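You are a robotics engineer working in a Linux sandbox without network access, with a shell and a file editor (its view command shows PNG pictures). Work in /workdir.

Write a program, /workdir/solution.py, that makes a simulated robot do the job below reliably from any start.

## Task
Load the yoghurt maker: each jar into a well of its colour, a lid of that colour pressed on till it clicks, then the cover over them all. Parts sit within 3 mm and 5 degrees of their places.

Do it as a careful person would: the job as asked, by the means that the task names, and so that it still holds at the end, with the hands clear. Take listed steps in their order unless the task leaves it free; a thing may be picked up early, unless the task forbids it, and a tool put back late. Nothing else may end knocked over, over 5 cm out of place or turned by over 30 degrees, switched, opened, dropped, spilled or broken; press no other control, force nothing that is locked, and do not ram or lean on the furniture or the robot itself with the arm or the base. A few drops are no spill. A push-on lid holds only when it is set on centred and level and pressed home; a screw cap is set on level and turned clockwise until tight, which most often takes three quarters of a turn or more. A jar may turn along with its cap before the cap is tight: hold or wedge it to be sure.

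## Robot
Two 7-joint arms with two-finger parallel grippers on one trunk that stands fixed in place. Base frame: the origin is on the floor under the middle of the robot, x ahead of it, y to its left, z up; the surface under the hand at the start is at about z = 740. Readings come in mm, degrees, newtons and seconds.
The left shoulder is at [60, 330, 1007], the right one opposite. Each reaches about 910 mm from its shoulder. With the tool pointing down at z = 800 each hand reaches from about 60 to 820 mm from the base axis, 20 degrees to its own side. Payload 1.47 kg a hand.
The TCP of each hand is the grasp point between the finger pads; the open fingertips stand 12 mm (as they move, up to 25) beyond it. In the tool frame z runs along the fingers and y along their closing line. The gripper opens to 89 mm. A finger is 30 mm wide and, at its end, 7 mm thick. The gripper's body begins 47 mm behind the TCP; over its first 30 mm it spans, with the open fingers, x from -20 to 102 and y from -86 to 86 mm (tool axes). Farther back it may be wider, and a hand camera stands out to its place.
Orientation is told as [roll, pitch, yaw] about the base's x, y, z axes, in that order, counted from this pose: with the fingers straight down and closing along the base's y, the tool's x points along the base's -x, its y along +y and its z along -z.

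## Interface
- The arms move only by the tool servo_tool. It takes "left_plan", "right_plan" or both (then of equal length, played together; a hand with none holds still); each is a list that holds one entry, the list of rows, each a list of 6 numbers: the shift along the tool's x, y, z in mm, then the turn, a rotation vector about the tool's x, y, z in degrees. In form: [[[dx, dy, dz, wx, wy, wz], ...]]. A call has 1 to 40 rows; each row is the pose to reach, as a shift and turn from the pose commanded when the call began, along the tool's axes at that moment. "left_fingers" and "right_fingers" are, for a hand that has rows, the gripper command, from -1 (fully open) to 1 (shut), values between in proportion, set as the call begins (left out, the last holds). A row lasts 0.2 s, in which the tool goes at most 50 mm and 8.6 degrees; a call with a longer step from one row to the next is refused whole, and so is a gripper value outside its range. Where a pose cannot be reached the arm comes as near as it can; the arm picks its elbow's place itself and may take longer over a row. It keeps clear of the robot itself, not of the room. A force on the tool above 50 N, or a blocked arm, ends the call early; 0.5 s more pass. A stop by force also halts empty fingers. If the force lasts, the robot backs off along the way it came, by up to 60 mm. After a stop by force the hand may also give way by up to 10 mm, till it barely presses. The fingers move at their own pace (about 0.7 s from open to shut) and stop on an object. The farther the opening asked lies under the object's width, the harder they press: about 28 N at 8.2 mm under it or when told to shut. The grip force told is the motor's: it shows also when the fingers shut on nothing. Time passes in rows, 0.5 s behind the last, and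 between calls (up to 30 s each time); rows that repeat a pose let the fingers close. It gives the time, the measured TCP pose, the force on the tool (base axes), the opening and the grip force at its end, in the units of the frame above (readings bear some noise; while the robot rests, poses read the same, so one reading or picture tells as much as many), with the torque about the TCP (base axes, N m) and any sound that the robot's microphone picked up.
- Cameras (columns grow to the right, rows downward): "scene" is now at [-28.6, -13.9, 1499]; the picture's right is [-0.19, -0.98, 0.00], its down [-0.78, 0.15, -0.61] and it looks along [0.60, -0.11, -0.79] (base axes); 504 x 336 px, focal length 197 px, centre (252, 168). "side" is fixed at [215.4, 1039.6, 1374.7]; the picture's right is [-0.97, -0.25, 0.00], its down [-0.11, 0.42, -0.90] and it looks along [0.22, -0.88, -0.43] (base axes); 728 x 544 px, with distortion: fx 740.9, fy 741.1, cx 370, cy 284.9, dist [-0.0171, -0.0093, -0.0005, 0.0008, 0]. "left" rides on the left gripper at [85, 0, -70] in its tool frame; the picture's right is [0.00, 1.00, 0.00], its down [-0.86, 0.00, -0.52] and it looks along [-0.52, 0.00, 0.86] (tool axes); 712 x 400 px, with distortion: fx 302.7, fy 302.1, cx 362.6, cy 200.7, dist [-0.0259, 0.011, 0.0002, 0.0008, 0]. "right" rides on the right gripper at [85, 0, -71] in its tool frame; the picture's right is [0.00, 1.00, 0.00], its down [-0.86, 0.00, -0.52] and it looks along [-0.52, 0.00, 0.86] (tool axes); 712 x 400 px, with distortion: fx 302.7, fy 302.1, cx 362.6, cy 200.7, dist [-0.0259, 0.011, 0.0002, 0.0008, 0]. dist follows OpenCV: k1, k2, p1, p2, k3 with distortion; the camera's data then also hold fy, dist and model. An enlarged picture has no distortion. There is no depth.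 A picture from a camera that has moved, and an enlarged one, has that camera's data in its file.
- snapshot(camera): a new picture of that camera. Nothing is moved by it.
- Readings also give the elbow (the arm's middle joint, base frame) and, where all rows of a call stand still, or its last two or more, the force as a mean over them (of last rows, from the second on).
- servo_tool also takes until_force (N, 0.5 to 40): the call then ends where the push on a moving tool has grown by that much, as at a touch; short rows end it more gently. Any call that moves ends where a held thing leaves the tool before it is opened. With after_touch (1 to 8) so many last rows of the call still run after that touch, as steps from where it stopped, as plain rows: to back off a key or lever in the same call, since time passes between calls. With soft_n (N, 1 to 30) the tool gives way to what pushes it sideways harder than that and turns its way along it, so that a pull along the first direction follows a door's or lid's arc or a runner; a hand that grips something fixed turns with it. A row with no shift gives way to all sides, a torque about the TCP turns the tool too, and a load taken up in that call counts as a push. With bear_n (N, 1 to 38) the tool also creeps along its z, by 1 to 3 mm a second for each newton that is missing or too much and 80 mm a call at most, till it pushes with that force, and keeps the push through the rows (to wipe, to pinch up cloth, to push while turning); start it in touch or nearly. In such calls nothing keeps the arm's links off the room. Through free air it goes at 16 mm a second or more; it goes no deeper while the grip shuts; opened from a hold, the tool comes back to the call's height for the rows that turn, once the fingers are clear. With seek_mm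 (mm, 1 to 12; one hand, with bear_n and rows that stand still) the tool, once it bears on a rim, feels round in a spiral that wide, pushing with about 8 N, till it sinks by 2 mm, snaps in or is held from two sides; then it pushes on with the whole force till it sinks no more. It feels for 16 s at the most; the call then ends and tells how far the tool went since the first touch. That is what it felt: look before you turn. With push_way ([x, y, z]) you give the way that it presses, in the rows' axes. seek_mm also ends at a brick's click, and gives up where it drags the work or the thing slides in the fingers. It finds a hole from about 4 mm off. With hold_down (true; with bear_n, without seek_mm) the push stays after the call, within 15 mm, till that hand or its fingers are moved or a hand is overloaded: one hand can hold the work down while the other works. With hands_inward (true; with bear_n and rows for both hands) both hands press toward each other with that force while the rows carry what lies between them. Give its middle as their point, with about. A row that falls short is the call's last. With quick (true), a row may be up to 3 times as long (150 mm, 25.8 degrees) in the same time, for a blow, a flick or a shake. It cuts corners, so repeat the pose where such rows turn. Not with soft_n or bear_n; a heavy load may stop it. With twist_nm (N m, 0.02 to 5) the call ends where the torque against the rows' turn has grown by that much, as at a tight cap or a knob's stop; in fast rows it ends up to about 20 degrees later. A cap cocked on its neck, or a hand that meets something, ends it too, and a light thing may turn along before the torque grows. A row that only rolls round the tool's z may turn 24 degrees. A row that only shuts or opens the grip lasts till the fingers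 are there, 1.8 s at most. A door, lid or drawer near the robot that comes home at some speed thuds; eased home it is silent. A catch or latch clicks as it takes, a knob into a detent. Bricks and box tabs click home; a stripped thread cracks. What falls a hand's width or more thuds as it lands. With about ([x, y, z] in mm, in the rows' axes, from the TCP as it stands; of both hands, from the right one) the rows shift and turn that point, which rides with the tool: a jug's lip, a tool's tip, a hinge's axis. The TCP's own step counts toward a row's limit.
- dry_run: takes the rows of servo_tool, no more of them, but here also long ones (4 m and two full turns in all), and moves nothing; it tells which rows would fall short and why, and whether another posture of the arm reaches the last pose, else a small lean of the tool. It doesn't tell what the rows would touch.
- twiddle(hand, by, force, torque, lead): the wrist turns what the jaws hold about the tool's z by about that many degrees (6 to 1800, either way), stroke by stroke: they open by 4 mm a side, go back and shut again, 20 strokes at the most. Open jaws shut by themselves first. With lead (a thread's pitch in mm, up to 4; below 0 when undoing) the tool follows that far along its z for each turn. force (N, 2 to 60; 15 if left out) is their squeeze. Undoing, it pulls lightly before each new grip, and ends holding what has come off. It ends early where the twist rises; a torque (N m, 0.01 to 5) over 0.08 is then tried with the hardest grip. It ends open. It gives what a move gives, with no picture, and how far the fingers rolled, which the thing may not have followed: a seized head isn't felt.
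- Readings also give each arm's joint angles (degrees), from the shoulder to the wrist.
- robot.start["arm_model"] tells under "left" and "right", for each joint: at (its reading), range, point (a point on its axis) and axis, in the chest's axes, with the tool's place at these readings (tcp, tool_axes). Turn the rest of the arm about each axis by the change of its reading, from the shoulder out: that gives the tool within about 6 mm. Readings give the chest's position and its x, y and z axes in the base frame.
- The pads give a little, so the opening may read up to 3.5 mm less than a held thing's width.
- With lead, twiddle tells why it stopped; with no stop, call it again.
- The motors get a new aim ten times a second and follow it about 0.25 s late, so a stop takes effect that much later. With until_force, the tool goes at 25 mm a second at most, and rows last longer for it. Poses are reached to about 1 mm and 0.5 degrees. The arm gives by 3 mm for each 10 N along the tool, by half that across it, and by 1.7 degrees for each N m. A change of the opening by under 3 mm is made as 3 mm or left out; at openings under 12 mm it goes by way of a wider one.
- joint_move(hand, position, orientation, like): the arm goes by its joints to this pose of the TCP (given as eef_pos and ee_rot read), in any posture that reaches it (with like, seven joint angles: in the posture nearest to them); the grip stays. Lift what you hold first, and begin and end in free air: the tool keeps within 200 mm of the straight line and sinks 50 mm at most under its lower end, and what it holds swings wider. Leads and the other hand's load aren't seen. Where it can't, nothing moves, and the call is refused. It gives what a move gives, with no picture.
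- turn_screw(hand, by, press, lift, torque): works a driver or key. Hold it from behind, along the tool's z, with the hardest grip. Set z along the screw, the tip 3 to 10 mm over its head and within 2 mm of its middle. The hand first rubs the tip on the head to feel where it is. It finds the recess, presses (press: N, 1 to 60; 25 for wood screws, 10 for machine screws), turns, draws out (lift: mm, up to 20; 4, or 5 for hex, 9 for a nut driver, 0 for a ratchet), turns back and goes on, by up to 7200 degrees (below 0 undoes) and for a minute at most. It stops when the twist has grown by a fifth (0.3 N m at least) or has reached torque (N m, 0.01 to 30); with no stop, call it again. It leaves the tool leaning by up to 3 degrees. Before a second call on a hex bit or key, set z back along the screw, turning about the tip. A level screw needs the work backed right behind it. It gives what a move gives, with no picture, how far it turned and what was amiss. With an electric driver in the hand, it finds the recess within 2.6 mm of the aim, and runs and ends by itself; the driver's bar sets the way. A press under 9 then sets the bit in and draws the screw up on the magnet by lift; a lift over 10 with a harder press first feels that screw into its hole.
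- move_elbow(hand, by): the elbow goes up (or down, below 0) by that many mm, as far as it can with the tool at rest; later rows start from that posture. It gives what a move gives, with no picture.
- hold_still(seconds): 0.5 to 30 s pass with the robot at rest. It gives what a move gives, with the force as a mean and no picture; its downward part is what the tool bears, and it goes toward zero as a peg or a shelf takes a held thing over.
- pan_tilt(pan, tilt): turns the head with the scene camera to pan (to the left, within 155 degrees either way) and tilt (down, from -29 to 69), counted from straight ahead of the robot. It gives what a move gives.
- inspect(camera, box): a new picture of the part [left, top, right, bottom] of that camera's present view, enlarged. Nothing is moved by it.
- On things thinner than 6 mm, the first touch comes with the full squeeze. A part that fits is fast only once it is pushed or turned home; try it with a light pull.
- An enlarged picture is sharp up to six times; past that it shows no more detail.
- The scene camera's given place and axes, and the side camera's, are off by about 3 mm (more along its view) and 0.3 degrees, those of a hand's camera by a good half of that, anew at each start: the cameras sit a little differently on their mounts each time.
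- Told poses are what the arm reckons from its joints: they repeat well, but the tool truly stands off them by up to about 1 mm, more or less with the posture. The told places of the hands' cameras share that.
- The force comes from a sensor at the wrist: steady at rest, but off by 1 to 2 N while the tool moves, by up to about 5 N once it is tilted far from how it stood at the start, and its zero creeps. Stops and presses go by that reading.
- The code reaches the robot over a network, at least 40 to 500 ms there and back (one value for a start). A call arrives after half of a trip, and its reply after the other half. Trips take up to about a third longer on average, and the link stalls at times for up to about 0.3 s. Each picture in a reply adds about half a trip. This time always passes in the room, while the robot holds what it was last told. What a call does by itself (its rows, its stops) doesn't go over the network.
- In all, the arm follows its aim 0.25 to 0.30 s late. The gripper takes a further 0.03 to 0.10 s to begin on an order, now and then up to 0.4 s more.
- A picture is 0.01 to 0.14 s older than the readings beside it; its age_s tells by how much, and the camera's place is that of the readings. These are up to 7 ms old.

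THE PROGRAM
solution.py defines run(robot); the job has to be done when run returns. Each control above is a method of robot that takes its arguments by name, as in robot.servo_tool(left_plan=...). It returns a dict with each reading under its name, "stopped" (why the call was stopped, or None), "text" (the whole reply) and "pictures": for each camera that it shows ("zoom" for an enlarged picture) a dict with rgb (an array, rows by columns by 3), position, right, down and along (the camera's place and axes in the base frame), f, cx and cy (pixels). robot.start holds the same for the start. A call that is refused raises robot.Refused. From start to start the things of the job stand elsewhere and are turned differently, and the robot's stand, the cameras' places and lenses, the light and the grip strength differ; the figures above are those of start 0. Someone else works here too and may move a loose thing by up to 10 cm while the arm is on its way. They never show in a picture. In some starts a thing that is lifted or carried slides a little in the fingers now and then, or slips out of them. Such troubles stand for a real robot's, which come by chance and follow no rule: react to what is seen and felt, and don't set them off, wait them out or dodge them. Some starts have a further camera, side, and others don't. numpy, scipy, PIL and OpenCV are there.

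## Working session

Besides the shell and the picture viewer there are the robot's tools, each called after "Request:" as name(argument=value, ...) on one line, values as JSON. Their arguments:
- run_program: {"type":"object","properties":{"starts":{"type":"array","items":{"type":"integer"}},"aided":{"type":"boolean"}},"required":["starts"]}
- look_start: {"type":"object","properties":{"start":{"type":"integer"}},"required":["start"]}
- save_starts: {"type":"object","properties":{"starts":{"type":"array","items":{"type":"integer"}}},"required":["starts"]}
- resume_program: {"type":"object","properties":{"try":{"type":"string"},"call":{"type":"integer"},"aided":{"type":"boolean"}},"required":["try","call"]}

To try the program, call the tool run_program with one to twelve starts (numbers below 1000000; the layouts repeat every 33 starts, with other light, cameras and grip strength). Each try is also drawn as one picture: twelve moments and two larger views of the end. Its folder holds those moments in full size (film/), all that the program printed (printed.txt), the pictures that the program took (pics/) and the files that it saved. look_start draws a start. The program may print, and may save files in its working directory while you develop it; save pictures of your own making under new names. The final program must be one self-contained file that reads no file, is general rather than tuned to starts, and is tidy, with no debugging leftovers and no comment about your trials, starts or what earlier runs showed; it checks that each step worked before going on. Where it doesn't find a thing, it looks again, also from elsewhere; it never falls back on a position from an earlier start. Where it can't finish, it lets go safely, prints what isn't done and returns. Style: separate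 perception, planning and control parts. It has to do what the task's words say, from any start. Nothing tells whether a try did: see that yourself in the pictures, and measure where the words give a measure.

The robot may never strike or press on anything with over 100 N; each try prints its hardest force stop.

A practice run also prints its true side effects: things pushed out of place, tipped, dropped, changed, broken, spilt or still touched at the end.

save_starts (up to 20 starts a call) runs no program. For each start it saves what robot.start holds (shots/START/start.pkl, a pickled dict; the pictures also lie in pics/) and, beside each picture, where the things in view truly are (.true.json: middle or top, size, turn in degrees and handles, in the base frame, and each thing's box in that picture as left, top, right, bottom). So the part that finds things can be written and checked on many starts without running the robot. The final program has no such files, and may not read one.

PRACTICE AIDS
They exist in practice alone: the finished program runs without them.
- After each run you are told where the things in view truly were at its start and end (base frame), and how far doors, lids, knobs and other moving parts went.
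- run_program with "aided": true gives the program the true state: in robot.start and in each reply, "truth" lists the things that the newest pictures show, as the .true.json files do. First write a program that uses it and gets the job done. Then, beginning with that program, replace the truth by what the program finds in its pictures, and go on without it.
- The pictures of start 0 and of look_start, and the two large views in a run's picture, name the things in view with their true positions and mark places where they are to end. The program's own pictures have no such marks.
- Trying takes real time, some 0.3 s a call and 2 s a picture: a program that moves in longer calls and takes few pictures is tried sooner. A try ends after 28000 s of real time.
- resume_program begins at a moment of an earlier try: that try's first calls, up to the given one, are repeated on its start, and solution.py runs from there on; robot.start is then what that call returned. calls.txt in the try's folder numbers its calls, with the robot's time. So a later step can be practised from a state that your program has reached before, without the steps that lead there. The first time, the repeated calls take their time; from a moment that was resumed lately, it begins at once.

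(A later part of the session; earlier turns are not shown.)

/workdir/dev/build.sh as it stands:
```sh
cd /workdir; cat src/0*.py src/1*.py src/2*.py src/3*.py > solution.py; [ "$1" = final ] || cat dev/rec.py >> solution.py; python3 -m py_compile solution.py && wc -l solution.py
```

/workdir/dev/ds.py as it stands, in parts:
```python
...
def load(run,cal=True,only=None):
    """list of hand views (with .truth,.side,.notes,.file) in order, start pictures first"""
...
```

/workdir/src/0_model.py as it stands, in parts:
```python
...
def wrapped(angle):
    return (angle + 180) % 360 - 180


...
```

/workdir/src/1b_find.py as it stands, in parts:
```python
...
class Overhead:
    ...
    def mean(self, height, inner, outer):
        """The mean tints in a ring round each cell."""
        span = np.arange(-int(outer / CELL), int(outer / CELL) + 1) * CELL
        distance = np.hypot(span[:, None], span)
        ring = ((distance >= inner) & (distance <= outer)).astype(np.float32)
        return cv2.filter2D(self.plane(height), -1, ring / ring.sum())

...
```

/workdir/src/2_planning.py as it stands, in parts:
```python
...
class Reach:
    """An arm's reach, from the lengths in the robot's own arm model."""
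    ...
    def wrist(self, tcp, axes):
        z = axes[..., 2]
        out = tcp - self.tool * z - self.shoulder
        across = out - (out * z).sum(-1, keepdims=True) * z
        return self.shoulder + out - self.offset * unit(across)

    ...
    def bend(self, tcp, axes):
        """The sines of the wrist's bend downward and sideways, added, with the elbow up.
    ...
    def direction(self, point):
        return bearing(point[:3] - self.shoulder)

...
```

```bash
cd /workdir && cat src/3b_job.py; cat dev/rec.py; cat dev/show.py
```

```text
# Viewpoints (x, y, tilt) for looking the table over; neighbours of one tilt make stereo pairs.
SURVEY_HEIGHT = 1075.0
SURVEY = {"left": [(620, 300, 40), (620, 190, 40), (620, 10, 40), (520, 10, 20), (520, 190, 20), (520, 300, 20)],
          "right": [(620, -450, 40), (620, -330, 40), (620, -190, 40), (520, -190, 20), (520, -430, 20)]}
SURVEY_SHIFTS = [(0, 0, 0), (50, -55, 15), (-45, 60, 30)]      # to look again from elsewhere

HOVER = {"jar": 50.0, "lid": 40.0, "cover": 42.0}              # over the grasp, for a closer look
# Heights of a part's underside over its seat: from where on it has to be in line, and how
# high it may come to rest and still be in.
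ENTRY = {"jar": RIM_H - DECK_H, "lid": JAR_H - LID_SEAT, "cover": DECK_H - LEDGE_H}
SEATED = {"jar": 4.0, "lid": 4.5, "cover": 4.0}
IN_LINE = {"jar": 0.7, "lid": 0.5, "cover": 1.0}
SEATING_FORCE = {"jar": 9.0, "lid": 9.0, "cover": 7.0}
NUDGES = [(0, 0, 0), (0, 0, 0), (1.2, 0, 0), (-1.2, 0, 0), (0, 1.2, 0), (0, -1.2, 0)]   # for each go at a seat
TOUCH_FORCE, MAX_PRESS = 6.0, 43.0
MAX_FRUITLESS = 7                    # rounds in a row that seat nothing
MAX_REHEARSALS = 12                  # plans tried for one transfer


class Job:
    def __init__(self, robot):
        self.arms = {side: Arm(robot, side) for side in SIDES}
        self.planner = Planner({side: arm.reach for side, arm in self.arms.items()})
        self.world = None

    # ---- The whole job ----

    def do(self):
        """Load the maker as far as that can be done; after a setback, look the table over anew."""
        fruitless = 0
        while self.undone() and fruitless < MAX_FRUITLESS:
            left_to_do = self.undone()
            try:
                self.clear_hands()
                self.survey()
                if fruitless == MAX_FRUITLESS - 2:       # a jar is not to be had: close the others
                    self.fill("lid")
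                for kind in ("jar", "lid", "cover"):
                    self.fill(kind)
            except Setback as setback:
                print(f"Setback: {setback}")
            fruitless = fruitless + 1 if self.undone() == left_to_do else 0

    def fill(self, kind):
        """Seat all parts of one kind."""
        while self.world.maker.vacant(kind):
            transfer = self.next_transfer(kind)
            arm, part = self.arms[transfer.side], transfer.grip.part
            try:
                self.pick(arm, transfer.grip, transfer.source)
                if transfer.seat:
                    self.seat(arm, transfer.seat, transfer.target.heading)
                elif part.upturned and transfer.target.lean:
                    self.turn_over(arm, transfer.target)
                else:
                    was_lying = part.lying
                    self.set_down(arm, transfer.target)
                    part.times_staged = 0 if was_lying and part.upright else part.times_staged + 1
            except Setback:
                part.setbacks += 1
                raise

    def next_transfer(self, kind):
        """The planner's best transfer that the arm can make; the other hand is parked for it."""
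        for _ in range(MAX_REHEARSALS):
            transfer = self.planner.next_transfer(self.world, kind)
            if not transfer:
                for arm in self.arms.values():
                    arm.reach.barred.clear()
                break
            for arm in self.arms.values():
                if arm.side != transfer.side or arm.shoulder_turn > WOUND_AT_WORK:
                    self.park(arm)
            if self.rehearse(transfer):
                return transfer
        raise Setback(f"no {kind} for the places left is in sight and in reach")

    def rehearse(self, transfer):
        """Whether the arm gets through the whole transfer; an end that it misses is ruled out."""
        arm, grip = self.arms[transfer.side], transfer.grip
        opening, way = grip.width + APPROACH_GAP[grip.part.kind], [arm.pose]
        for placing, held in ((transfer.source, None), (transfer.target, grip)):
            routes = self.planner.routes(self.world, arm.side, way[-1], placing.pose(grip), opening, held)
            way = next((way + route for route in routes if arm.can_follow(way[1:] + route)), None)
            if not way:
                arm.reach.bar(placing.pose(grip))
                return False
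        return True

    def withdraw(self):
        """Empty both hands and take them out of the way, whatever has gone before."""
        for arm in self.arms.values():
            for step in (self.put_back, self.lower_and_let_go):
                if arm.grip:
                    with contextlib.suppress(Setback):
                        step(arm)
            for _ in range(3):
                with contextlib.suppress(Setback):
                    self.park(arm)

    def undone(self):
        if not self.world:
            return ["the yoghurt maker was not found"]
        return [f"the {seat} is not in place" for seats in self.world.maker.seats.values()
                for seat in seats if not seat.filled]

    # ---- Getting about ----

    def travel(self, arm, goal, opening=None):
        """Take the hand, with what it holds, across everything till it is over the goal."""
        routes = self.planner.routes(self.world, arm.side, arm.pose, goal, opening or arm.opening, arm.grip)
        route = next(filter(arm.can_follow, routes), None)
        if not route:
            raise OutOfReach(f"the {arm.side} hand has no free way")
        if np.linalg.norm(route[0] - arm.pose) > 1:
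            arm.move(route[:1], GENTLE if arm.grip else BRISK)
        arm.move(route[1:-1], GENTLE if arm.grip else BRISK, opening)

    def approach(self, arm, grip, placing, height, opening=None):
        """Travel to that height over a placing; if the arm can't manage it, rule it out."""
        try:
            self.travel(arm, placing.pose(grip, height), opening)
        except OutOfReach:
            arm.reach.bar(placing.pose(grip))
            raise
        if arm.pose[2] > placing.pose(grip, height + 1)[2]:
            self.descend(arm, grip, placing, height)

    def descend(self, arm, grip, placing, height=0.0):
        """Feel down to that height over a placing; if something is in the way, rule it out."""
        goal = placing.pose(grip, height)
        if arm.feel(goal, CAREFUL, TOUCH_FORCE) and arm.position[2] > goal[2] + 3:
            arm.reach.bar(placing.pose(grip), touched=True)
            arm.rise(20)
            raise Setback(f"something is in the hand's way down for the {grip.part}")

    def park(self, arm):
        """Take the empty hand to its place of rest, high up and out of the other's way."""
        if np.linalg.norm(arm.pose - arm.rest) > 5:
            route = [raised(arm.pose, max(SURVEY_HEIGHT - 100 - arm.pose[2], 0)), arm.rest]
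            if self.world:
                route = next(self.planner.routes(self.world, arm.side, arm.pose, arm.rest, arm.opening), route)
            arm.move(route, BRISK)
        if arm.shoulder_turn > WOUND_AT_REST:
            arm.unwind()

    def clear_hands(self):
        """Set down whatever is held and take both hands out of the way."""
        for arm in self.arms.values():
            if arm.grip:
                self.put_back(arm)
        for arm in self.arms.values():
            self.park(arm)

    # ---- Looking the table over ----

    def look_round(self, shift):
        """Views from above the table, and the pairs of them that suit stereo."""
        views, pairs = [], []
        for side, viewpoints in SURVEY.items():
            arm, pictures = self.arms[side], []
            for x, y, tilt in viewpoints:
                arm.move([np.array([*np.add((x, y, SURVEY_HEIGHT), shift), 0, tilt])], BRISK, FULL_OPENING)
                pictures.append(arm.picture())
            self.park(arm)
            if not self.world:
                arm.camera.calibrate(pictures)
            own = [View(picture, arm.camera, FULL_OPENING) for picture in pictures]
            pairs += [(own[i], own[i + 1]) for i in range(len(own) - 1) if viewpoints[i][2] == viewpoints[i + 1][2]]
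            views += own
        return views, pairs

    def survey(self):
        """Find the maker, the loose parts and the room; look from elsewhere for what is missing."""
        views, pairs, world = [], [], None
        for shift in SURVEY_SHIFTS:
            more_views, more_pairs = self.look_round(shift)
            views, pairs = views + more_views, pairs + more_pairs
            maker = find_maker(views, self.world and self.world.maker)
            if maker:
                world = World(maker, find_parts(views, maker))
                world.count_seated()
                if not world.missing():
                    break
        if not world:
            raise Setback("the yoghurt maker is not in sight")
        world.take_over(self.world)
        world.room = world.room or map_room(pairs, world)
        self.world = world

    # ---- Taking and setting down ----

    def locate(self, arm, part):
        """Bring the places of the part and of its neighbours up to date from a closer look."""
        view = arm.look()
        for other in self.world.loose:
            if other is not part and other.kind != "cover" and flat_distance(other.base, part.base) < 130:
                refit_part(view, other, self.world.columns(without=[other]))
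        if not refit_part(view, part, self.world.columns(without=[part])):
            raise Setback(f"the {part} is no longer where it was")
        if part.kind == "lid" and shows_hollow(view, part) != part.upturned:
            part.upturned = not part.upturned
            raise Setback(f"the {part} lies the other way up")

    def pick(self, arm, grip, source):
        """Take a part; the hand stays low over where it lay."""
        part = grip.part
        self.approach(arm, grip, source, HOVER[part.kind], grip.width + APPROACH_GAP[part.kind])
        self.locate(arm, part)
        source = source.following(grip)
        arm.move([source.pose(grip, HOVER[part.kind] - 4)], CAREFUL)
        self.descend(arm, grip, source)
        self.take_hold(arm, grip, source)

    def take_hold(self, arm, grip, source):
        """Shut the fingers on the part between them."""
        arm.stand_still(SHUT)
        if abs(arm.opening - grip.width) > 4:
            arm.stand_still(grip.width + APPROACH_GAP[grip.part.kind])
            raise Setback(f"the fingers did not close on the {grip.part}")
        arm.grip, arm.source = grip, source
        self.check_grip(arm)

    def check_grip(self, arm):
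        """See where the held part sits now, as it may slide or swing; returns the view."""
        view = arm.look()
        if not arm.grip.by_ends:
            refit_grip(view, arm.grip)
        return view

    def release(self, arm):
        """Let go and rise clear of the part."""
        kind = arm.grip.part.kind
        arm.let_go()
        arm.rise(12)
        arm.rise(HOVER[kind] - 12, GENTLE)

    def touch_down(self, arm, placing):
        """Bring the held part to rest on the table, without letting go."""
        grip, part = arm.grip, arm.grip.part
        self.approach(arm, grip, placing, HOVER[part.kind])
        self.check_grip(arm)
        if not arm.feel(placing.pose(grip, 5), CAREFUL, TOUCH_FORCE):
            arm.feel(placing.pose(grip, -10), CREEP, TOUCH_FORCE)
        if arm.position[2] > placing.pose(grip, 7)[2]:
            arm.rise(15)
            raise Setback(f"something is in the way of setting the {part} down")

    def set_down(self, arm, placing):
        """Leave the held part on the table."""
        grip, part = arm.grip, arm.grip.part
        self.touch_down(arm, placing)
        rested = Part.resting(part.kind, part.colour, placing.spot, placing.up(grip))
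        part.base, part.up = rested.base, rested.up
        self.release(arm)

    def turn_over(self, arm, on_edge):
        """Stand the held lid on its edge, swing the open fingers back round it, and lay it down from there."""
        lid, flat = arm.grip.part, Placing(on_edge.spot, on_edge.heading)
        anew = upright_grip(lid, arm.pose[4] - 90)
        self.touch_down(arm, on_edge)
        arm.let_go()
        arm.move([anew.pose(flat.spot, flat.heading, -90)], GENTLE)
        self.take_hold(arm, anew, flat)
        lid.upturned = False
        self.set_down(arm, flat)

    def put_back(self, arm):
        """Set the held part down where it came from, or else on some free spot."""
        if arm.shoulder_turn > WOUND_AT_WORK:
            with contextlib.suppress(OutOfReach):
                arm.rise(SURVEY_HEIGHT - arm.pose[2], GENTLE)
            if arm.position[2] > SURVEY_HEIGHT - 30:
                arm.unwind()
        places = self.planner.resting_places(self.world, arm.side, arm.grip, arm.source.lean)
        if self.world.on_table(arm.source.spot):
            places.insert(0, arm.source)
        early_touches = 0
        for placing in places:
            try:
                return self.set_down(arm, placing)
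            except Setback as setback:
                if not arm.grip:
                    raise
                early_touches += not isinstance(setback, OutOfReach)
            if early_touches == 3:       # at every spot alike: it hangs lower in the fingers than it seems
                return self.lower_and_let_go(arm)
        raise Setback(f"there is no place to set the {arm.grip.part} down")

    def lower_and_let_go(self, arm):
        """The last resort: rest the held part on whatever is under it."""
        arm.feel(raised(arm.pose, self.world.table_z - arm.pose[2]), CAREFUL, TOUCH_FORCE)
        self.release(arm)

    # ---- Seating ----

    def sight(self, arm, seat):
        """See the held part and its seat in one picture, so that errors common to both cancel."""
        view, grip, maker = self.check_grip(arm), arm.grip, self.world.maker
        held = [] if seat.kind == "cover" else Part(seat.kind, seat.colour, view.from_tool(grip.offset)).columns()
        seen = refit_maker([view], maker, held + [p.columns()[0] for p in self.world.loose if p is not grip.part])
        if seat.kind == "lid":
            seen |= refit_jar([view], maker, maker.seats["jar"][seat.well], held)
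        if not seen:
            raise Setback("the yoghurt maker is no longer where it was")
        return maker.place(seat)

    def line_up(self, arm, seat, heading, nudge):
        """Bring the held part in line just over its seat; returns the placing that seats it."""
        for _ in range(4):
            placing = Placing(self.sight(arm, seat) + nudge, heading)
            goal = placing.pose(arm.grip, ENTRY[seat.kind] + 4)
            error = goal - arm.pose
            if np.hypot(*error[:2]) < IN_LINE[seat.kind] and abs(error[4]) < 1.5:
                break
            arm.move([goal], CREEP)
        return placing

    def seat(self, arm, seat, heading):
        """Carry the held part to its seat, put it in and see that it sits there."""
        grip, maker, kind = arm.grip, self.world.maker, seat.kind
        top = max(column[4] for column in maker.columns() + [p.columns()[0] for p in maker.contents()])
        clear = top + 18 - maker.place(seat)[2]
        self.approach(arm, grip, Placing(maker.place(seat), heading), clear)
        placing = Placing(self.sight(arm, seat), heading)
        arm.move([placing.pose(grip, clear - 4)], CAREFUL)
        if arm.feel(placing.pose(grip, ENTRY[kind] + 5), CAREFUL, TOUCH_FORCE):
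            arm.rise(15)
            raise Setback(f"something is in the way to the place of the {seat}")
        arm.clicked = False
        for nudge in NUDGES:
            placing = self.line_up(arm, seat, heading, nudge)
            touched = arm.feel(placing.pose(grip, -10), CREEP, SEATING_FORCE[kind])
            tilt = grip.tilt
            view = self.check_grip(arm)
            height = view.from_tool(grip.offset)[2] - placing.spot[2]
            if touched and height < SEATED[kind] and abs(grip.tilt - tilt) < 4:
                break
            arm.move([raised(arm.pose, ENTRY[kind] + 6 - min(height, ENTRY[kind]))], CAREFUL)
        else:
            raise Setback(f"the {seat} does not go in")
        grip.part.base, grip.part.up = maker.place(seat), UP
        self.release(arm)
        self.confirm(arm, grip.part, seat)
        if kind == "lid":
            self.press_home(arm, grip.part)
        self.world.count_in(grip.part, seat)

    def confirm(self, arm, part, seat):
        """See that the part, now let go, rests in its seat."""
        view, maker = arm.look(), self.world.maker
        refit_maker([view], maker, [] if part.kind == "cover" else part.columns())
        part.base = maker.place(seat)
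        others = [p.columns()[0] for p in maker.contents()] if part.kind != "cover" else []
        seen = refit_part(view, part, others, "in well")
        error = part.base - maker.place(seat)
        if not (seen and np.hypot(*error[:2]) < 3 and abs(error[2]) < SEATED[part.kind]):
            raise Setback(f"the {seat} is not seen in its place")

    def press_home(self, arm, lid):
        """Push the lid down at its middle with the shut fingertips till it clicks."""
        if not arm.clicked:
            touching = pressing_pose(lid.base + LID_H * UP, *arm.pose[3:])
            arm.stand_still(SHUT)
            arm.move([raised(touching, 9)], CAREFUL)
            if arm.feel(raised(touching, -8), CREEP, TOUCH_FORCE):
                arm.press(MAX_PRESS, 45)
            arm.rise(25)
        if not arm.clicked:
            raise Setback(f"the {lid} did not click")


def run(robot):
    job = Job(robot)
    try:
        job.do()
    except Exception as error:       # whatever it is, the hands have to end empty and clear
        print(f"Stopped: {error!r}")
    job.withdraw()
    for line in job.undone():
        print(f"Not done: {line}")


import pickle, time
class Recorder:
    """Development only: logs every reply (pictures without pixels)."""
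    def __init__(self, robot):
        self.robot, self.start, self.log = robot, robot.start, []
        self.Refused = robot.Refused
        self.keep('start', {}, robot.start)
    def keep(self, name, kw, reply):
        r = dict(reply)
        r['pictures'] = {c: {k: v for k, v in p.items() if k != 'rgb'} for c, p in reply.get('pictures', {}).items()}
        self.log.append((name, kw, r))
    def __getattr__(self, name):
        def call(**kw):
            reply = getattr(self.robot, name)(**kw)
            self.keep(name, kw, reply)
            return reply
        return call
    def note(self, *what):
        self.log.append(('note', {}, what))
    def save(self):
        pickle.dump(self.log, open('log.pkl', 'wb'))


_run = run
def run(robot):
    robot = Recorder(robot)
    try:
        _run(robot)
    finally:
        robot.save()
import pickle,sys,numpy as np
def show(run,idx,match=None):
    L=pickle.load(open(run+'/log.pkl','rb'))
    for i in idx:
        n,kw,r=L[i]
        if n in('servo_tool','joint_move'):
            s=kw.get('hand') or ('left' if 'left_plan' in kw else 'right')
            t=[(x['centre'],x.get('tilt')) for x in r.get('truth',[]) if match and match in x['name']]
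            print(i,n[0],s[0],len(kw.get(s+'_plan',[[]])[0]),r[s+'_eef_pos'],r[s+'_ee_rot'],r[s+'_opening'],'F',r[s+'_force'],'elb',r[s+'_elbow'],'J',np.round(r[s+'_joint angles']).astype(int).tolist(),(r.get('stopped') or '')[:70],t or '')
        else: print(i,n,r['text'][:110].replace('\n',' ') if n=='dry_run' else '')
    return L
if __name__=='__main__': show(sys.argv[1],range(int(sys.argv[2]),int(sys.argv[3])),*sys.argv[4:])
```

```bash
cd /workdir && ls runs | tail -8; d=$(ls -d runs/032*60*); echo $d; sed -n 295,325p $d/calls.txt; python3 dev/show.py $d 285 325
```

```text
030_start47
031_start46
031_start55
031_start60
031_start73
032_start46
032_start60
032_start73
runs/032_start60
295 556.7 s servo_tool
296 559.4 s servo_tool
297 559.6 s snapshot
298 562.5 s servo_tool
299 565.2 s servo_tool
300 566.7 s servo_tool
301 571.0 s servo_tool
302 572.7 s servo_tool
303 572.8 s snapshot
304 573.4 s dry_run
305 575.3 s servo_tool
306 578.0 s servo_tool
307 579.4 s servo_tool
308 580.5 s servo_tool
309 583.0 s servo_tool
310 584.5 s servo_tool
311 587.0 s servo_tool
312 587.6 s dry_run
313 587.8 s dry_run
314 587.9 s dry_run
315 588.1 s dry_run
316 588.2 s dry_run
317 588.4 s dry_run
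318 588.8 s dry_run
319 589.0 s dry_run
320 589.2 s dry_run
321 589.5 s dry_run
322 589.6 s dry_run
323 589.8 s dry_run
324 590.0 s dry_run
325 590.2 s dry_run
285 dry_run every row is in reach
286 dry_run every row is in reach
287 s l 13 [509.6, 231.7, 807.6] [0.4, 60.3, 126.8] 68.8 F [-0.6, -0.9, -0.8] elb [136.0, 601.9, 1102.8] J [95, -68, -106, 154, 13, -12, -101]  
288 snapshot 
289 s l 4 [509.1, 230.8, 802.8] [-0.2, 59.9, 126.3] 68.8 F [-0.7, -1.0, -0.9] elb [138.9, 601.0, 1100.8] J [96, -68, -107, 153, 13, -13, -101]  
290 s l 12 [509.4, 231.1, 767.1] [-0.2, 59.9, 126.3] 68.8 F [-0.8, -1.1, -1.0] elb [150.9, 606.0, 1070.0] J [99, -74, -113, 151, 10, -15, -105]  
291 s l 4 [509.3, 231.1, 767.2] [-0.2, 59.9, 126.3] 55.2 F [-0.7, -1.0, -0.9] elb [150.9, 606.0, 1070.0] J [99, -74, -113, 151, 10, -15, -105]  
292 snapshot 
293 dry_run every row is in reach
294 s l 6 [509.3, 230.8, 855.1] [-0.2, 59.9, 126.2] 55.2 F [-0.7, -0.9, -1.2] elb [115.0, 588.9, 1143.0] J [91, -61, -98, 156, 14, -8, -94]  
295 s l 18 [529.9, 204.0, 854.0] [-0.5, -26.9, 126.6] 55.2 F [0.5, -0.7, 0.2] elb [272.0, 353.1, 1215.0] J [163, -39, -130, 96, -38, 88, -10]  
296 s l 10 [529.8, 204.1, 826.0] [-0.4, -26.9, 126.6] 55.2 F [0.3, -0.4, 0.3] elb [285.0, 363.1, 1198.0] J [161, -43, -128, 96, -42, 87, -6]  
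297 snapshot 
298 s l 11 [529.0, 204.7, 791.9] [0.3, -26.9, 126.2] 55.2 F [0.6, -0.6, 0.3] elb [297.0, 367.1, 1183.0] J [161, -47, -129, 97, -45, 84, -5]  
299 s l 15 [528.9, 204.2, 784.7] [0.4, -26.9, 126.2] 55.2 F [0.6, -1.1, 0.5] elb [299.9, 367.0, 1179.1] J [162, -48, -129, 97, -45, 84, -5] stopped in row 10 (left hand): the force on the tool changed by as muc 
300 s l 4 [528.9, 204.7, 784.5] [-0.4, -26.9, 126.6] 64.3 F [0.4, -0.5, 0.4] elb [299.0, 367.1, 1179.7] J [162, -48, -129, 97, -46, 83, -4]  
301 s l 18 [507.0, 235.5, 775.4] [-0.9, 59.7, 125.6] 64.0 F [-0.4, -1.1, -1.0] elb [203.1, 560.0, 1130.9] J [115, -58, -139, 141, -76, -27, -20]  
302 s l 4 [507.1, 235.5, 775.5] [-1.0, 59.7, 125.5] 55.2 F [-0.5, -1.2, -1.2] elb [203.1, 560.0, 1130.9] J [115, -58, -139, 141, -76, -27, -20]  
303 snapshot 
304 dry_run every row is in reach
305 s l 6 [507.7, 235.8, 855.4] [0.4, 59.7, 126.7] 55.2 F [-0.5, -0.9, -1.1] elb [170.8, 538.1, 1188.9] J [108, -46, -129, 139, -97, -26, 12]  
306 s l 19 [515.0, 226.5, 855.5] [0.8, 13.5, 126.6] 55.2 F [0.1, -0.6, -0.2] elb [241.1, 329.9, 1242.8] J [176, -28, -167, 99, -174, -45, 130]  
307 s l 4 [514.7, 226.4, 855.2] [0.9, 13.5, 126.5] 55.2 F [0.1, -0.6, -0.2] elb [241.1, 329.9, 1242.8] J [176, -28, -167, 99, -174, -45, 130]  
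308 s l 24 [513.8, 227.4, 855.3] [0.9, 13.5, 126.6] 55.2 F [0.1, -0.6, -0.3] elb [240.1, 331.0, 1244.1] J [176, -27, -167, 99, -174, -45, 130]  
309 s l 12 [513.8, 228.1, 1042.5] [0.5, 13.9, 126.4] 55.2 F [0.0, -0.4, -0.1] elb [210.0, 329.0, 1263.9] J [174, -20, -162, 78, -176, -72, 136]  
310 s l 4 [513.8, 228.1, 1042.2] [0.5, 13.9, 126.4] 55.2 F [0.1, -0.5, -0.2] elb [210.0, 329.0, 1263.9] J [174, -20, -162, 78, -176, -72, 136]  
311 s l 11 [512.4, 229.4, 1070.1] [0.1, 14.2, 125.8] 55.2 F [0.1, -0.7, -0.2] elb [210.0, 329.0, 1263.9] J [174, -21, -162, 73, -176, -77, 136]  
312 dry_run left hand would fall short: row 5, 6, 7, 8, 9, 10, 11, 12 (row 5: joint 1, 5 at its end (1 is at the shoulder)
313 dry_run left hand would fall short: row 5, 6, 7, 8, 9, 10, 11, 12 (row 5: joint 1, 5 at its end (1 is at the shoulder)
314 dry_run left hand would fall short: row 5, 6, 7, 8, 9, 10, 11, 12, 13, 14, 15, 16 (row 5: joint 1, 5 at its end (1 is 
315 dry_run left hand would fall short: row 5, 6, 7, 8, 9, 10, 11, 12 (row 5: joint 1, 5 at its end (1 is at the shoulder)
316 dry_run left hand would fall short: row 5, 6, 7, 8, 9, 10, 11, 12 (row 5: joint 1, 5 at its end (1 is at the shoulder)
317 dry_run left hand would fall short: row 5, 6, 7, 8, 9, 10, 11, 12, 13, 14, 15, 16 (row 5: joint 1, 5 at its end (1 is 
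318 dry_run left hand would fall short: row 5, 6, 7, 8, 9, 10, 11, 12 (row 5: joint 1, 5 at its end (1 is at the shoulder)
319 dry_run left hand would fall short: row 5, 6, 7, 8, 9, 10, 11, 12 (row 5: joint 1, 5 at its end (1 is at the shoulder)
320 dry_run left hand would fall short: row 5, 6, 7, 8, 9, 10, 11, 12, 13, 14, 15, 16 (row 5: joint 1, 5 at its end (1 is 
321 dry_run left hand would fall short: row 5, 6, 7, 8, 9, 10, 11, 12 (row 5: joint 1, 5 at its end (1 is at the shoulder)
322 dry_run left hand would fall short: row 5, 6, 7, 8, 9, 10, 11, 12 (row 5: joint 1, 5 at its end (1 is at the shoulder)
323 dry_run left hand would fall short: row 5, 6, 7, 8, 9, 10, 11, 12, 13, 14, 15, 16 (row 5: joint 1, 5 at its end (1 is 
324 dry_run left hand would fall short: row 5, 6, 7, 8, 9, 10, 11, 12 (row 5: joint 1, 5 at its end (1 is at the shoulder)
```

```bash
cd /workdir && cp solution.py dev/solution_dev_flip.py && cat > solution.py <<'E'
import numpy as np
def run(robot):
    s = robot.start
    print(s['left_eef_pos'], s['left_ee_rot'], s['left_joint angles'], s['right_eef_pos'])
    HOME=[0.0, -30.0, 0.0, 130.0, 0.0, 85.0, 0.0]
    p, o = s['left_eef_pos'], s['left_ee_rot']
    for name, pos, ori, like in [('same,home', p, o, HOME), ('same,none', p, o, None), ('flat', p, [0,0,0], HOME),
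                                 ('rest', [360,420,1077],[0,0,0],HOME), ('same again', p, o, HOME)]:
        try:
            kw = dict(hand='left', position=list(pos), orientation=list(ori))
            if like: kw['like'] = like
            r = robot.joint_move(**kw)
            print(name, 'OK', r['left_eef_pos'], r['left_ee_rot'], r['left_joint angles'], r['left_opening'], r['text'][:300])
        except robot.Refused as e:
            print(name, 'REFUSED', e)
E
```

```text
(no output)
```

Request:
resume_program(try="032_start60", call=311, aided=false)

```text
start 60: the program ran to its end; ended at 588 s after 5 calls; force stops 0; side effects: yogurt lid is still touched; picture: runs/033_start60/film.png
truly, at the start (base frame, mm): yoghurt maker middle [633.0, -35.0, 765.0], turned -92.0 degrees; blueberry yoghurt jar middle [636.0, 221.0, 772.0], turned -117.0 degrees; maple yoghurt jar middle [443.0, 247.0, 772.0], turned 105.0 degrees; strawberry yoghurt jar middle [612.0, 303.0, 772.0], turned 11.0 degrees; maple yoghurt jar middle [545.0, 135.0, 772.0], turned -109.0 degrees; blueberry yoghurt jar middle [744.0, 311.0, 772.0], turned -80.0 degrees; strawberry yoghurt jar middle [732.0, 139.0, 772.0], turned -48.0 degrees; maple yoghurt jar middle [554.0, 219.0, 772.0], turned -101.0 degrees; yoghurt maker cover middle [676.0, -309.0, 796.0], turned -88.0 degrees; blue jar lid middle [531.0, 321.0, 747.0], turned 101.0 degrees; yellow jar lid middle [437.0, -242.0, 747.0], turned 1.0 degrees; red jar lid middle [431.0, -23.0, 747.0], turned 13.0 degrees; yellow jar lid middle [451.0, 140.0, 747.0], turned 124.0 degrees; blue jar lid middle [481.0, -335.0, 747.0], turned 82.0 degrees; red jar lid middle [639.0, 135.0, 747.0], turned -94.0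 degrees; yellow jar lid middle [450.0, -141.0, 747.0], turned -93.0 degrees
truly, at the end (base frame, mm): yoghurt maker middle [633.0, -35.0, 765.0], turned -92.0 degrees; blueberry yoghurt jar middle [702.0, -4.0, 810.0], turned -133.0 degrees; maple yoghurt jar middle [700.0, -69.0, 810.0], turned 107.0 degrees; strawberry yoghurt jar middle [652.0, 38.0, 810.0], turned -12.0 degrees; maple yoghurt jar middle [588.0, 26.0, 810.0], turned -119.0 degrees; blueberry yoghurt jar middle [559.0, -33.0, 810.0], turned -45.0 degrees; strawberry yoghurt jar middle [648.0, -109.0, 810.0], turned -70.0 degrees; maple yoghurt jar middle [584.0, -93.0, 810.0], turned -128.0 degrees; yoghurt maker cover middle [676.0, -309.0, 796.0], turned -88.0 degrees; blue jar lid middle [531.0, 321.0, 747.0], turned 101.0 degrees; yellow jar lid middle [437.0, -242.0, 747.0], turned 1.0 degrees; red jar lid middle [431.0, -23.0, 747.0], turned 13.0 degrees; yellow jar lid middle [451.0, 140.0, 747.0], turned 124.0 degrees; blue jar lid middle [517.0, 223.0, 1051.0], turned 113.0 degrees; red jar lid middle [639.0, 135.0, 747.0], turned -94.0 degrees; yellow jar lid middle [450.0, -141.0, 747.0], turned -93.0 degrees
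[512.4, 229.2, 1070.0] [0.1, 14.2, 125.8] [174.2, -20.6, -161.7, 73.4, -176.5, -76.6, 136.1] [359.9, -419.2, 1080.1]
same,home REFUSED it found no way there; nothing moved
same,none REFUSED it found no way there; nothing moved
flat REFUSED it found no way there; nothing moved
rest REFUSED it found no way there; nothing moved
same again REFUSED it found no way there; nothing moved
```

```bash
cd /workdir && sh dev/build.sh final && cat > dev/span.py <<'E'
import pickle,glob,sys,numpy as np
sys.path.insert(0,'.')
import solution as S
from scipy.spatial.transform import Rotation
rows=[]
for f in sorted(glob.glob('runs/*/log.pkl')):
    try: L=pickle.load(open(f,'rb'))
    except Exception: continue
    st=L[0][2]
    if 'arm_model' not in st: continue
    R={s:S.Reach(st['arm_model'][s],np.array(st['chest position'])) for s in ('left','right')}
    best=None
    for n,kw,r in L:
        if n!='servo_tool': continue
        s='left' if 'left_plan' in kw else 'right'
        p=np.array(r[s+'_eef_pos']); 
        if p[2]>900: continue
        ax=Rotation.from_euler('xyz',r[s+'_ee_rot'],degrees=True).as_matrix()@np.diag([-1.,1,-1])
        w=R[s].wrist(p,ax)-R[s].shoulder
        J=r[s+'_joint angles']
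        rows.append((int(f[5:8]),np.linalg.norm(w),np.hypot(*w[:2]),w[2],abs(J[0]),J[3],r[s+'_ee_rot'][1]))
A=np.array(rows); print(len(A), R['left'].upper_arm,R['left'].forearm,R['left'].tool,R['left'].offset)
for name,m in (('normal',(A[:,0]>=12)&(A[:,0]<28)),('flip',A[:,0]>=28)):
    B=A[m]; print(name,len(B))
    for lo in range(140,420,20):
        k=(B[:,1]>=lo)&(B[:,1]<lo+20)
        if k.any(): print(lo,k.sum(),'elbow',B[k,5].mean().round(),'J1 pct',np.percentile(B[k,4],[50,90,100]).round(),'tilt',np.percentile(B[k,6],[0,50,100]).round())
E
python3 dev/span.py
```

```text
1893 solution.py
14868 297.7159216434351 351.1326102770861 246.83887000000004 76.04907795051228
normal 12205
180 5 elbow 165.0 J1 pct [133. 135. 136.] tilt [65. 65. 65.]
200 6 elbow 162.0 J1 pct [ 51. 152. 152.] tilt [65. 65. 65.]
240 38 elbow 156.0 J1 pct [26. 86. 88.] tilt [-0. 62. 65.]
260 90 elbow 154.0 J1 pct [15. 81. 87.] tilt [-0.  0. 65.]
280 55 elbow 150.0 J1 pct [11. 39. 92.] tilt [-0.  0. 25.]
300 130 elbow 146.0 J1 pct [14. 30. 72.] tilt [-0.  0. 40.]
320 131 elbow 142.0 J1 pct [ 12.  40. 149.] tilt [-0.  0. 35.]
340 239 elbow 138.0 J1 pct [ 15.  36. 138.] tilt [-0.  0. 40.]
360 227 elbow 133.0 J1 pct [ 16.  36. 121.] tilt [-0.  0. 65.]
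380 237 elbow 128.0 J1 pct [17. 70. 90.] tilt [-25.   0.  65.]
400 313 elbow 124.0 J1 pct [23. 41. 96.] tilt [-22.   0.  65.]
flip 2659
140 3 elbow 167.0 J1 pct [31. 31. 31.] tilt [60. 60. 60.]
160 13 elbow 166.0 J1 pct [32. 81. 86.] tilt [60. 60. 60.]
180 6 elbow 166.0 J1 pct [ 96. 107. 118.] tilt [60. 60. 60.]
200 14 elbow 162.0 J1 pct [ 67. 100. 101.] tilt [60. 60. 60.]
220 8 elbow 157.0 J1 pct [ 71. 123. 123.] tilt [60. 60. 60.]
240 8 elbow 150.0 J1 pct [ 93.  98. 101.] tilt [60. 60. 60.]
260 44 elbow 149.0 J1 pct [ 95. 108. 115.] tilt [-0. 60. 60.]
280 27 elbow 145.0 J1 pct [112. 122. 122.] tilt [ 0. 60. 61.]
300 64 elbow 141.0 J1 pct [ 89. 111. 121.] tilt [-0. 60. 66.]
320 49 elbow 137.0 J1 pct [ 85. 111. 123.] tilt [60. 60. 61.]
340 37 elbow 124.0 J1 pct [ 73. 175. 176.] tilt [-0. 20. 65.]
360 15 elbow 128.0 J1 pct [ 75. 151. 176.] tilt [-0. 60. 65.]
380 26 elbow 126.0 J1 pct [ 15.  97. 115.] tilt [-30.   3.  60.]
400 86 elbow 124.0 J1 pct [22. 35. 97.] tilt [-30.   0.  55.]
```

```bash
cd /workdir && cat dev/flip_test.py; cat dev/t32.py; cat dev/sub.py; cat > dev/span2.py <<'E'
import pickle,glob,sys,numpy as np
sys.path.insert(0,'.')
import solution as S
from scipy.spatial.transform import Rotation
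for f in sorted(glob.glob('runs/0[23]*/log.pkl')):
    if int(f[5:8])<28: continue
    L=pickle.load(open(f,'rb')); st=L[0][2]
    if 'arm_model' not in st: continue
    R={s:S.Reach(st['arm_model'][s],np.array(st['chest position'])) for s in ('left','right')}
    out=[];prev=False
    for i,(n,kw,r) in enumerate(L):
        if n!='servo_tool': continue
        s='left' if 'left_plan' in kw else 'right'
        p=np.array(r[s+'_eef_pos'])
        hi=p[2]<800 and r[s+'_ee_rot'][1]>52
        if hi and not prev:
            ax=Rotation.from_euler('xyz',r[s+'_ee_rot'],degrees=True).as_matrix()@np.diag([-1.,1,-1])
            w=R[s].wrist(p,ax)-R[s].shoulder
            J=r[s+'_joint angles']
            head=np.degrees(np.arctan2(ax[0,1],-ax[1,1]))
            out.append(f"{i}{s[0]} xy{p[:2].round().astype(int).tolist()} turn {S.wrapped(head-R[s].direction(p)):.0f} span {np.linalg.norm(w):.0f} bend {R[s].bend(p,ax):.2f} J{np.round(J).astype(int).tolist()}")
        prev=hi
    print(f); print('\n'.join('   '+o for o in out))
E
python3 dev/span2.py
```

```text
import sys
sys.path.insert(0,'/workdir/dev')
from plan_test import *
for n in map(int,sys.argv[2:]):
  out=[]; t0=time.time()
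  for k in range(3):
    rng=np.random.default_rng([int(sys.argv[1]),n,k])
    w,P=make(n)
    for p in [p for p in w.loose if p.kind=='jar']: w.count_in(p,[s for s in w.maker.vacant('jar') if s.colour==p.colour][0])
    lids=[p for p in w.loose if p.kind=='lid']; rng.shuffle(lids); gone=rng.integers(0,7)
    for p in lids[1:1+gone]: w.count_in(p,[s for s in w.maker.vacant('lid') if s.colour==p.colour][0])
    p=lids[0]
    for _ in range(50):
        q=p.spot+rng.uniform(0,120)*level(rng.uniform(-100,100))
        if column_gaps(q,w.columns(without=[p])).min()>29 and w.room.clearance((q+10*UP)[None]).min()>29: p.base=q; break
    p.upturned=True; out.append(f'[{p.spot[0]:.0f},{p.spot[1]:.0f} left{7-gone}]')
    for _ in range(3):
        tr=P.turning_over(w,p)
        if tr is None: out.append('STUCK'); break
        c=P.swing(w,p,p.spot)[0]
        out.append(step(w,P,tr)+(f' c{c:.0f}' if tr.target.lean else f'@{p.spot[0]:.0f},{p.spot[1]:.0f}'))
        if tr.target.lean: break
  print(n,f'{time.time()-t0:.0f}s',' '.join(out),flush=True)
import pickle,re,glob,numpy as np
for run in sorted(glob.glob('runs/02[89]_*')+glob.glob('runs/03[0-9]_*')):
    try: L=pickle.load(open(run+'/log.pkl','rb'))
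    except Exception: continue
    for m in re.finditer(r'turn (\w+) (\w+) lid \[(.*?)\] (-?\d+) call (\d+)',open(run+'/printed.txt').read()):
        s,col,c=m[1],m[2],int(m[5]); spot=np.array(m[3].split(),float)
        out=[]
        for n,kw,r in L[c-2:c+17]:
            if n!='servo_tool': continue
            T=[t for t in r['truth'] if t['name']==col+' jar lid' and np.linalg.norm(np.array(t['centre'][:2])-spot[:2])<45]
            out.append('%s:%s'%(round(r[s+'_opening']),('%d,%d,%d/%d'%(*(np.array(T[0]['centre'])-spot),T[0]['tilt'])) if T else '-'))
        print(run[5:],col,m[4],spot,' '.join(out))
def sub(path, pairs):
    s = open(path).read()
    for a, b in pairs:
        assert s.count(a) == 1, (path, a, s.count(a))
        s = s.replace(a, b)
    open(path, 'w').write(s)
runs/028_start0/log.pkl
   230l xy[396, 161] turn -36 span 205 bend 0.28 J[100, -70, -123, 167, -14, -22, -92]
   240l xy[395, 165] turn -37 span 201 bend 0.32 J[36, 12, -32, 160, 116, 61, -166]
   289l xy[399, 160] turn -36 span 207 bend 0.26 J[100, -71, -121, 167, -9, -22, -96]
   299l xy[396, 164] turn -37 span 202 bend 0.30 J[33, 12, -28, 159, 116, 60, -167]
runs/028_start43/log.pkl
   200l xy[471, 82] turn -36 span 295 bend 0.23 J[122, -75, -115, 150, 2, -22, -95]
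   210l xy[470, 87] turn -36 span 289 bend 0.24 J[105, -99, -118, 136, -118, 18, 0]
   260l xy[471, 83] turn -36 span 294 bend 0.22 J[122, -75, -115, 150, 2, -22, -95]
   270l xy[470, 90] turn -36 span 289 bend 0.24 J[106, -97, -119, 136, -118, 16, 2]
runs/028_start5/log.pkl
   226r xy[540, -212] turn 77 span 423 bend 1.26 J[-20, 35, 15, 117, 59, 57, -144]
   236r xy[538, -218] turn 77 span 421 bend 1.27 J[-58, 52, 55, 122, 21, 38, -120]
   285r xy[535, -212] turn 66 span 388 bend 1.12 J[115, -58, -120, 129, 28, 27, -124]
   295r xy[532, -218] turn 68 span 388 bend 1.14 J[97, -94, -110, 127, -49, 37, -70]
runs/029_start46/log.pkl
   237l xy[511, 69] turn 36 span 331 bend 0.23 J[-68, -74, 116, 142, 0, -21, 90]
   247l xy[504, 69] turn 36 span 325 bend 0.27 J[-79, -60, 136, 137, 56, -28, 30]
   417l xy[507, 70] turn 36 span 327 bend 0.24 J[-69, -70, 121, 142, 17, -21, 72]
   427l xy[501, 69] turn 36 span 322 bend 0.26 J[-77, -61, 134, 138, 52, -26, 34]
runs/029_start47/log.pkl
   234l xy[584, 140] turn 35 span 358 bend 0.23 J[34, 29, -1, 128, -120, 51, 158]
   295l xy[438, 185] turn -36 span 229 bend 0.23 J[-43, 21, 43, 152, 116, 42, -176]
   305l xy[434, 189] turn -37 span 222 bend 0.27 J[-123, -22, 126, 156, 120, 69, -160]
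   355l xy[438, 184] turn -36 span 229 bend 0.24 J[99, -73, -118, 163, -2, -23, -99]
   365l xy[433, 189] turn -36 span 222 bend 0.26 J[28, 15, -27, 156, 118, 60, -165]
runs/029_start55/log.pkl
   200r xy[399, -361] turn -36 span 177 bend 0.32 J[-32, 15, 50, 165, -116, 68, 169]
   210r xy[394, -357] turn -37 span 172 bend 0.39 J[29, 8, -6, 165, -111, 57, 172]
   262r xy[400, -360] turn -37 span 178 bend 0.34 J[13, 10, 9, 164, -113, 58, 172]
   272r xy[394, -357] turn -37 span 171 bend 0.39 J[61, 9, -38, 165, -110, 52, 173]
runs/029_start63/log.pkl
   202r xy[519, -302] turn -36 span 277 bend 0.24 J[43, 23, -23, 143, -117, 45, 168]
   212r xy[517, -300] turn -36 span 272 bend 0.25 J[96, 71, -62, 154, 10, -22, 84]
   264r xy[520, -300] turn -36 span 278 bend 0.22 J[-85, -74, 118, 153, 4, -23, 91]
   274r xy[518, -297] turn -36 span 272 bend 0.24 J[-105, -53, 142, 146, 59, -36, 29]
runs/029_start73/log.pkl

runs/030_start46/log.pkl
   276l xy[664, 186] turn -72 span 525 bend 1.23 J[-44, 68, 53, 95, 18, 41, -112]
   286l xy[663, 191] turn -72 span 522 bend 1.24 J[-49, 72, 60, 96, 5, 40, -103]
   343l xy[664, 187] turn -72 span 525 bend 1.24 J[-48, 73, 59, 95, 6, 40, -104]
   353l xy[664, 191] turn -72 span 524 bend 1.25 J[-51, 76, 63, 96, -3, 41, -98]
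   441l xy[552, 177] turn -36 span 326 bend 0.24 J[113, -78, -111, 143, 17, -21, -107]
   451l xy[548, 182] turn -36 span 319 bend 0.25 J[103, -91, -118, 128, -120, 10, 12]
runs/030_start47/log.pkl
   206r xy[553, 181] turn 29 span 497 bend 0.18 J[41, 49, -2, 95, 123, 40, -146]
   325l xy[543, 137] turn 36 span 330 bend 0.25 J[44, 27, -9, 133, -118, 44, 161]
   335l xy[535, 137] turn 36 span 322 bend 0.25 J[107, 78, -72, 143, -24, -21, 113]
   354l xy[541, 138] turn 36 span 328 bend 0.25 J[80, 37, -46, 131, -115, 28, 173]
   364l xy[535, 137] turn 37 span 323 bend 0.27 J[104, 71, -59, 143, 21, -20, 70]
   383l xy[539, 137] turn 36 span 327 bend 0.24 J[103, 72, -60, 143, 12, -21, 77]
   393l xy[535, 138] turn 36 span 322 bend 0.26 J[96, 63, -48, 139, 48, -25, 40]
   412l xy[538, 137] turn 36 span 326 bend 0.26 J[98, 66, -50, 140, 42, -23, 48]
   422l xy[534, 136] turn 36 span 322 bend 0.26 J[87, 57, -38, 135, 61, -32, 21]
   441l xy[540, 138] turn 36 span 328 bend 0.25 J[87, 59, -39, 135, 59, -31, 24]
   451l xy[535, 137] turn 36 span 322 bend 0.26 J[109, 82, -60, 123, 132, 1, -32]
   470l xy[539, 138] turn 36 span 327 bend 0.24 J[84, 57, -36, 134, 61, -34, 21]
   480l xy[535, 137] turn 36 span 322 bend 0.26 J[110, 83, -60, 124, 131, 1, -30]
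   499l xy[540, 139] turn 36 span 327 bend 0.23 J[85, 57, -37, 135, 59, -33, 23]
   509l xy[533, 138] turn 37 span 318 bend 0.26 J[72, 53, -22, 132, 67, -50, 10]
runs/031_start46/log.pkl
   391l xy[570, 1] turn -76 span 529 bend 1.30 J[20, 51, -7, 89, 71, 74, -138]
   401l xy[571, 8] turn -77 span 528 bend 1.30 J[6, 50, 10, 90, 60, 66, -135]
runs/031_start55/log.pkl
   221l xy[510, 93] turn -36 span 322 bend 0.25 J[53, 32, -39, 137, 123, 64, -151]
   231l xy[506, 95] turn -36 span 314 bend 0.25 J[38, 26, -24, 138, 120, 57, -155]
   281l xy[510, 91] turn -36 span 321 bend 0.23 J[123, -76, -114, 144, 6, -21, -97]
   291l xy[504, 94] turn -36 span 312 bend 0.24 J[108, -98, -116, 132, -117, 16, 3]
runs/031_start60/log.pkl
   248l xy[510, 228] turn -36 span 278 bend 0.21 J[110, -64, -131, 150, -40, -27, -55]
   258l xy[506, 233] turn -37 span 272 bend 0.26 J[95, -82, -122, 133, -136, 2, 30]
   308l xy[510, 232] turn -41 span 288 bend 0.42 J[98, -74, -113, 151, 10, -14, -105]
   318l xy[507, 236] turn -41 span 281 bend 0.44 J[115, -57, -140, 141, -76, -28, -19]
runs/031_start73/log.pkl
   322l xy[545, 1] turn 61 span 458 bend 1.03 J[-78, -66, 121, 113, -21, 24, 112]
   332l xy[538, -2] turn 62 span 456 bend 1.05 J[-66, -88, 110, 112, 33, 27, 74]
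   382l xy[541, 0] turn 62 span 456 bend 1.04 J[-75, -70, 118, 114, -9, 22, 104]
   392l xy[535, -2] turn 62 span 453 bend 1.05 J[-67, -84, 112, 114, 27, 26, 79]
runs/032_start46/log.pkl
   255l xy[551, 69] turn 36 span 364 bend 0.26 J[-76, -75, 116, 135, -1, -19, 88]
   265l xy[544, 68] turn 36 span 356 bend 0.27 J[-87, -61, 138, 129, 60, -26, 22]
   318l xy[548, 70] turn 36 span 360 bend 0.26 J[-75, -74, 117, 136, 2, -19, 85]
   329l xy[542, 69] turn 36 span 354 bend 0.26 J[-86, -61, 137, 130, 58, -26, 24]
runs/032_start60/log.pkl
   227l xy[511, 229] turn -36 span 280 bend 0.24 J[101, -74, -116, 153, 0, -22, -95]
   238l xy[507, 232] turn -36 span 272 bend 0.24 J[95, -82, -121, 133, -137, 2, 31]
   290l xy[509, 231] turn -41 span 287 bend 0.42 J[99, -74, -113, 151, 10, -15, -105]
   301l xy[507, 236] turn -42 span 282 bend 0.44 J[115, -58, -139, 141, -76, -27, -20]
runs/032_start73/log.pkl
   261l xy[545, 1] turn 61 span 458 bend 1.03 J[-70, -81, 114, 113, 17, 23, 86]
   272l xy[538, -2] turn 62 span 454 bend 1.05 J[-66, -88, 110, 113, 34, 27, 74]
   325l xy[541, -1] turn 66 span 473 bend 1.14 J[-77, -70, 120, 110, -10, 30, 106]
   336l xy[535, -2] turn 67 span 471 bend 1.15 J[-68, -85, 111, 109, 24, 33, 84]
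```

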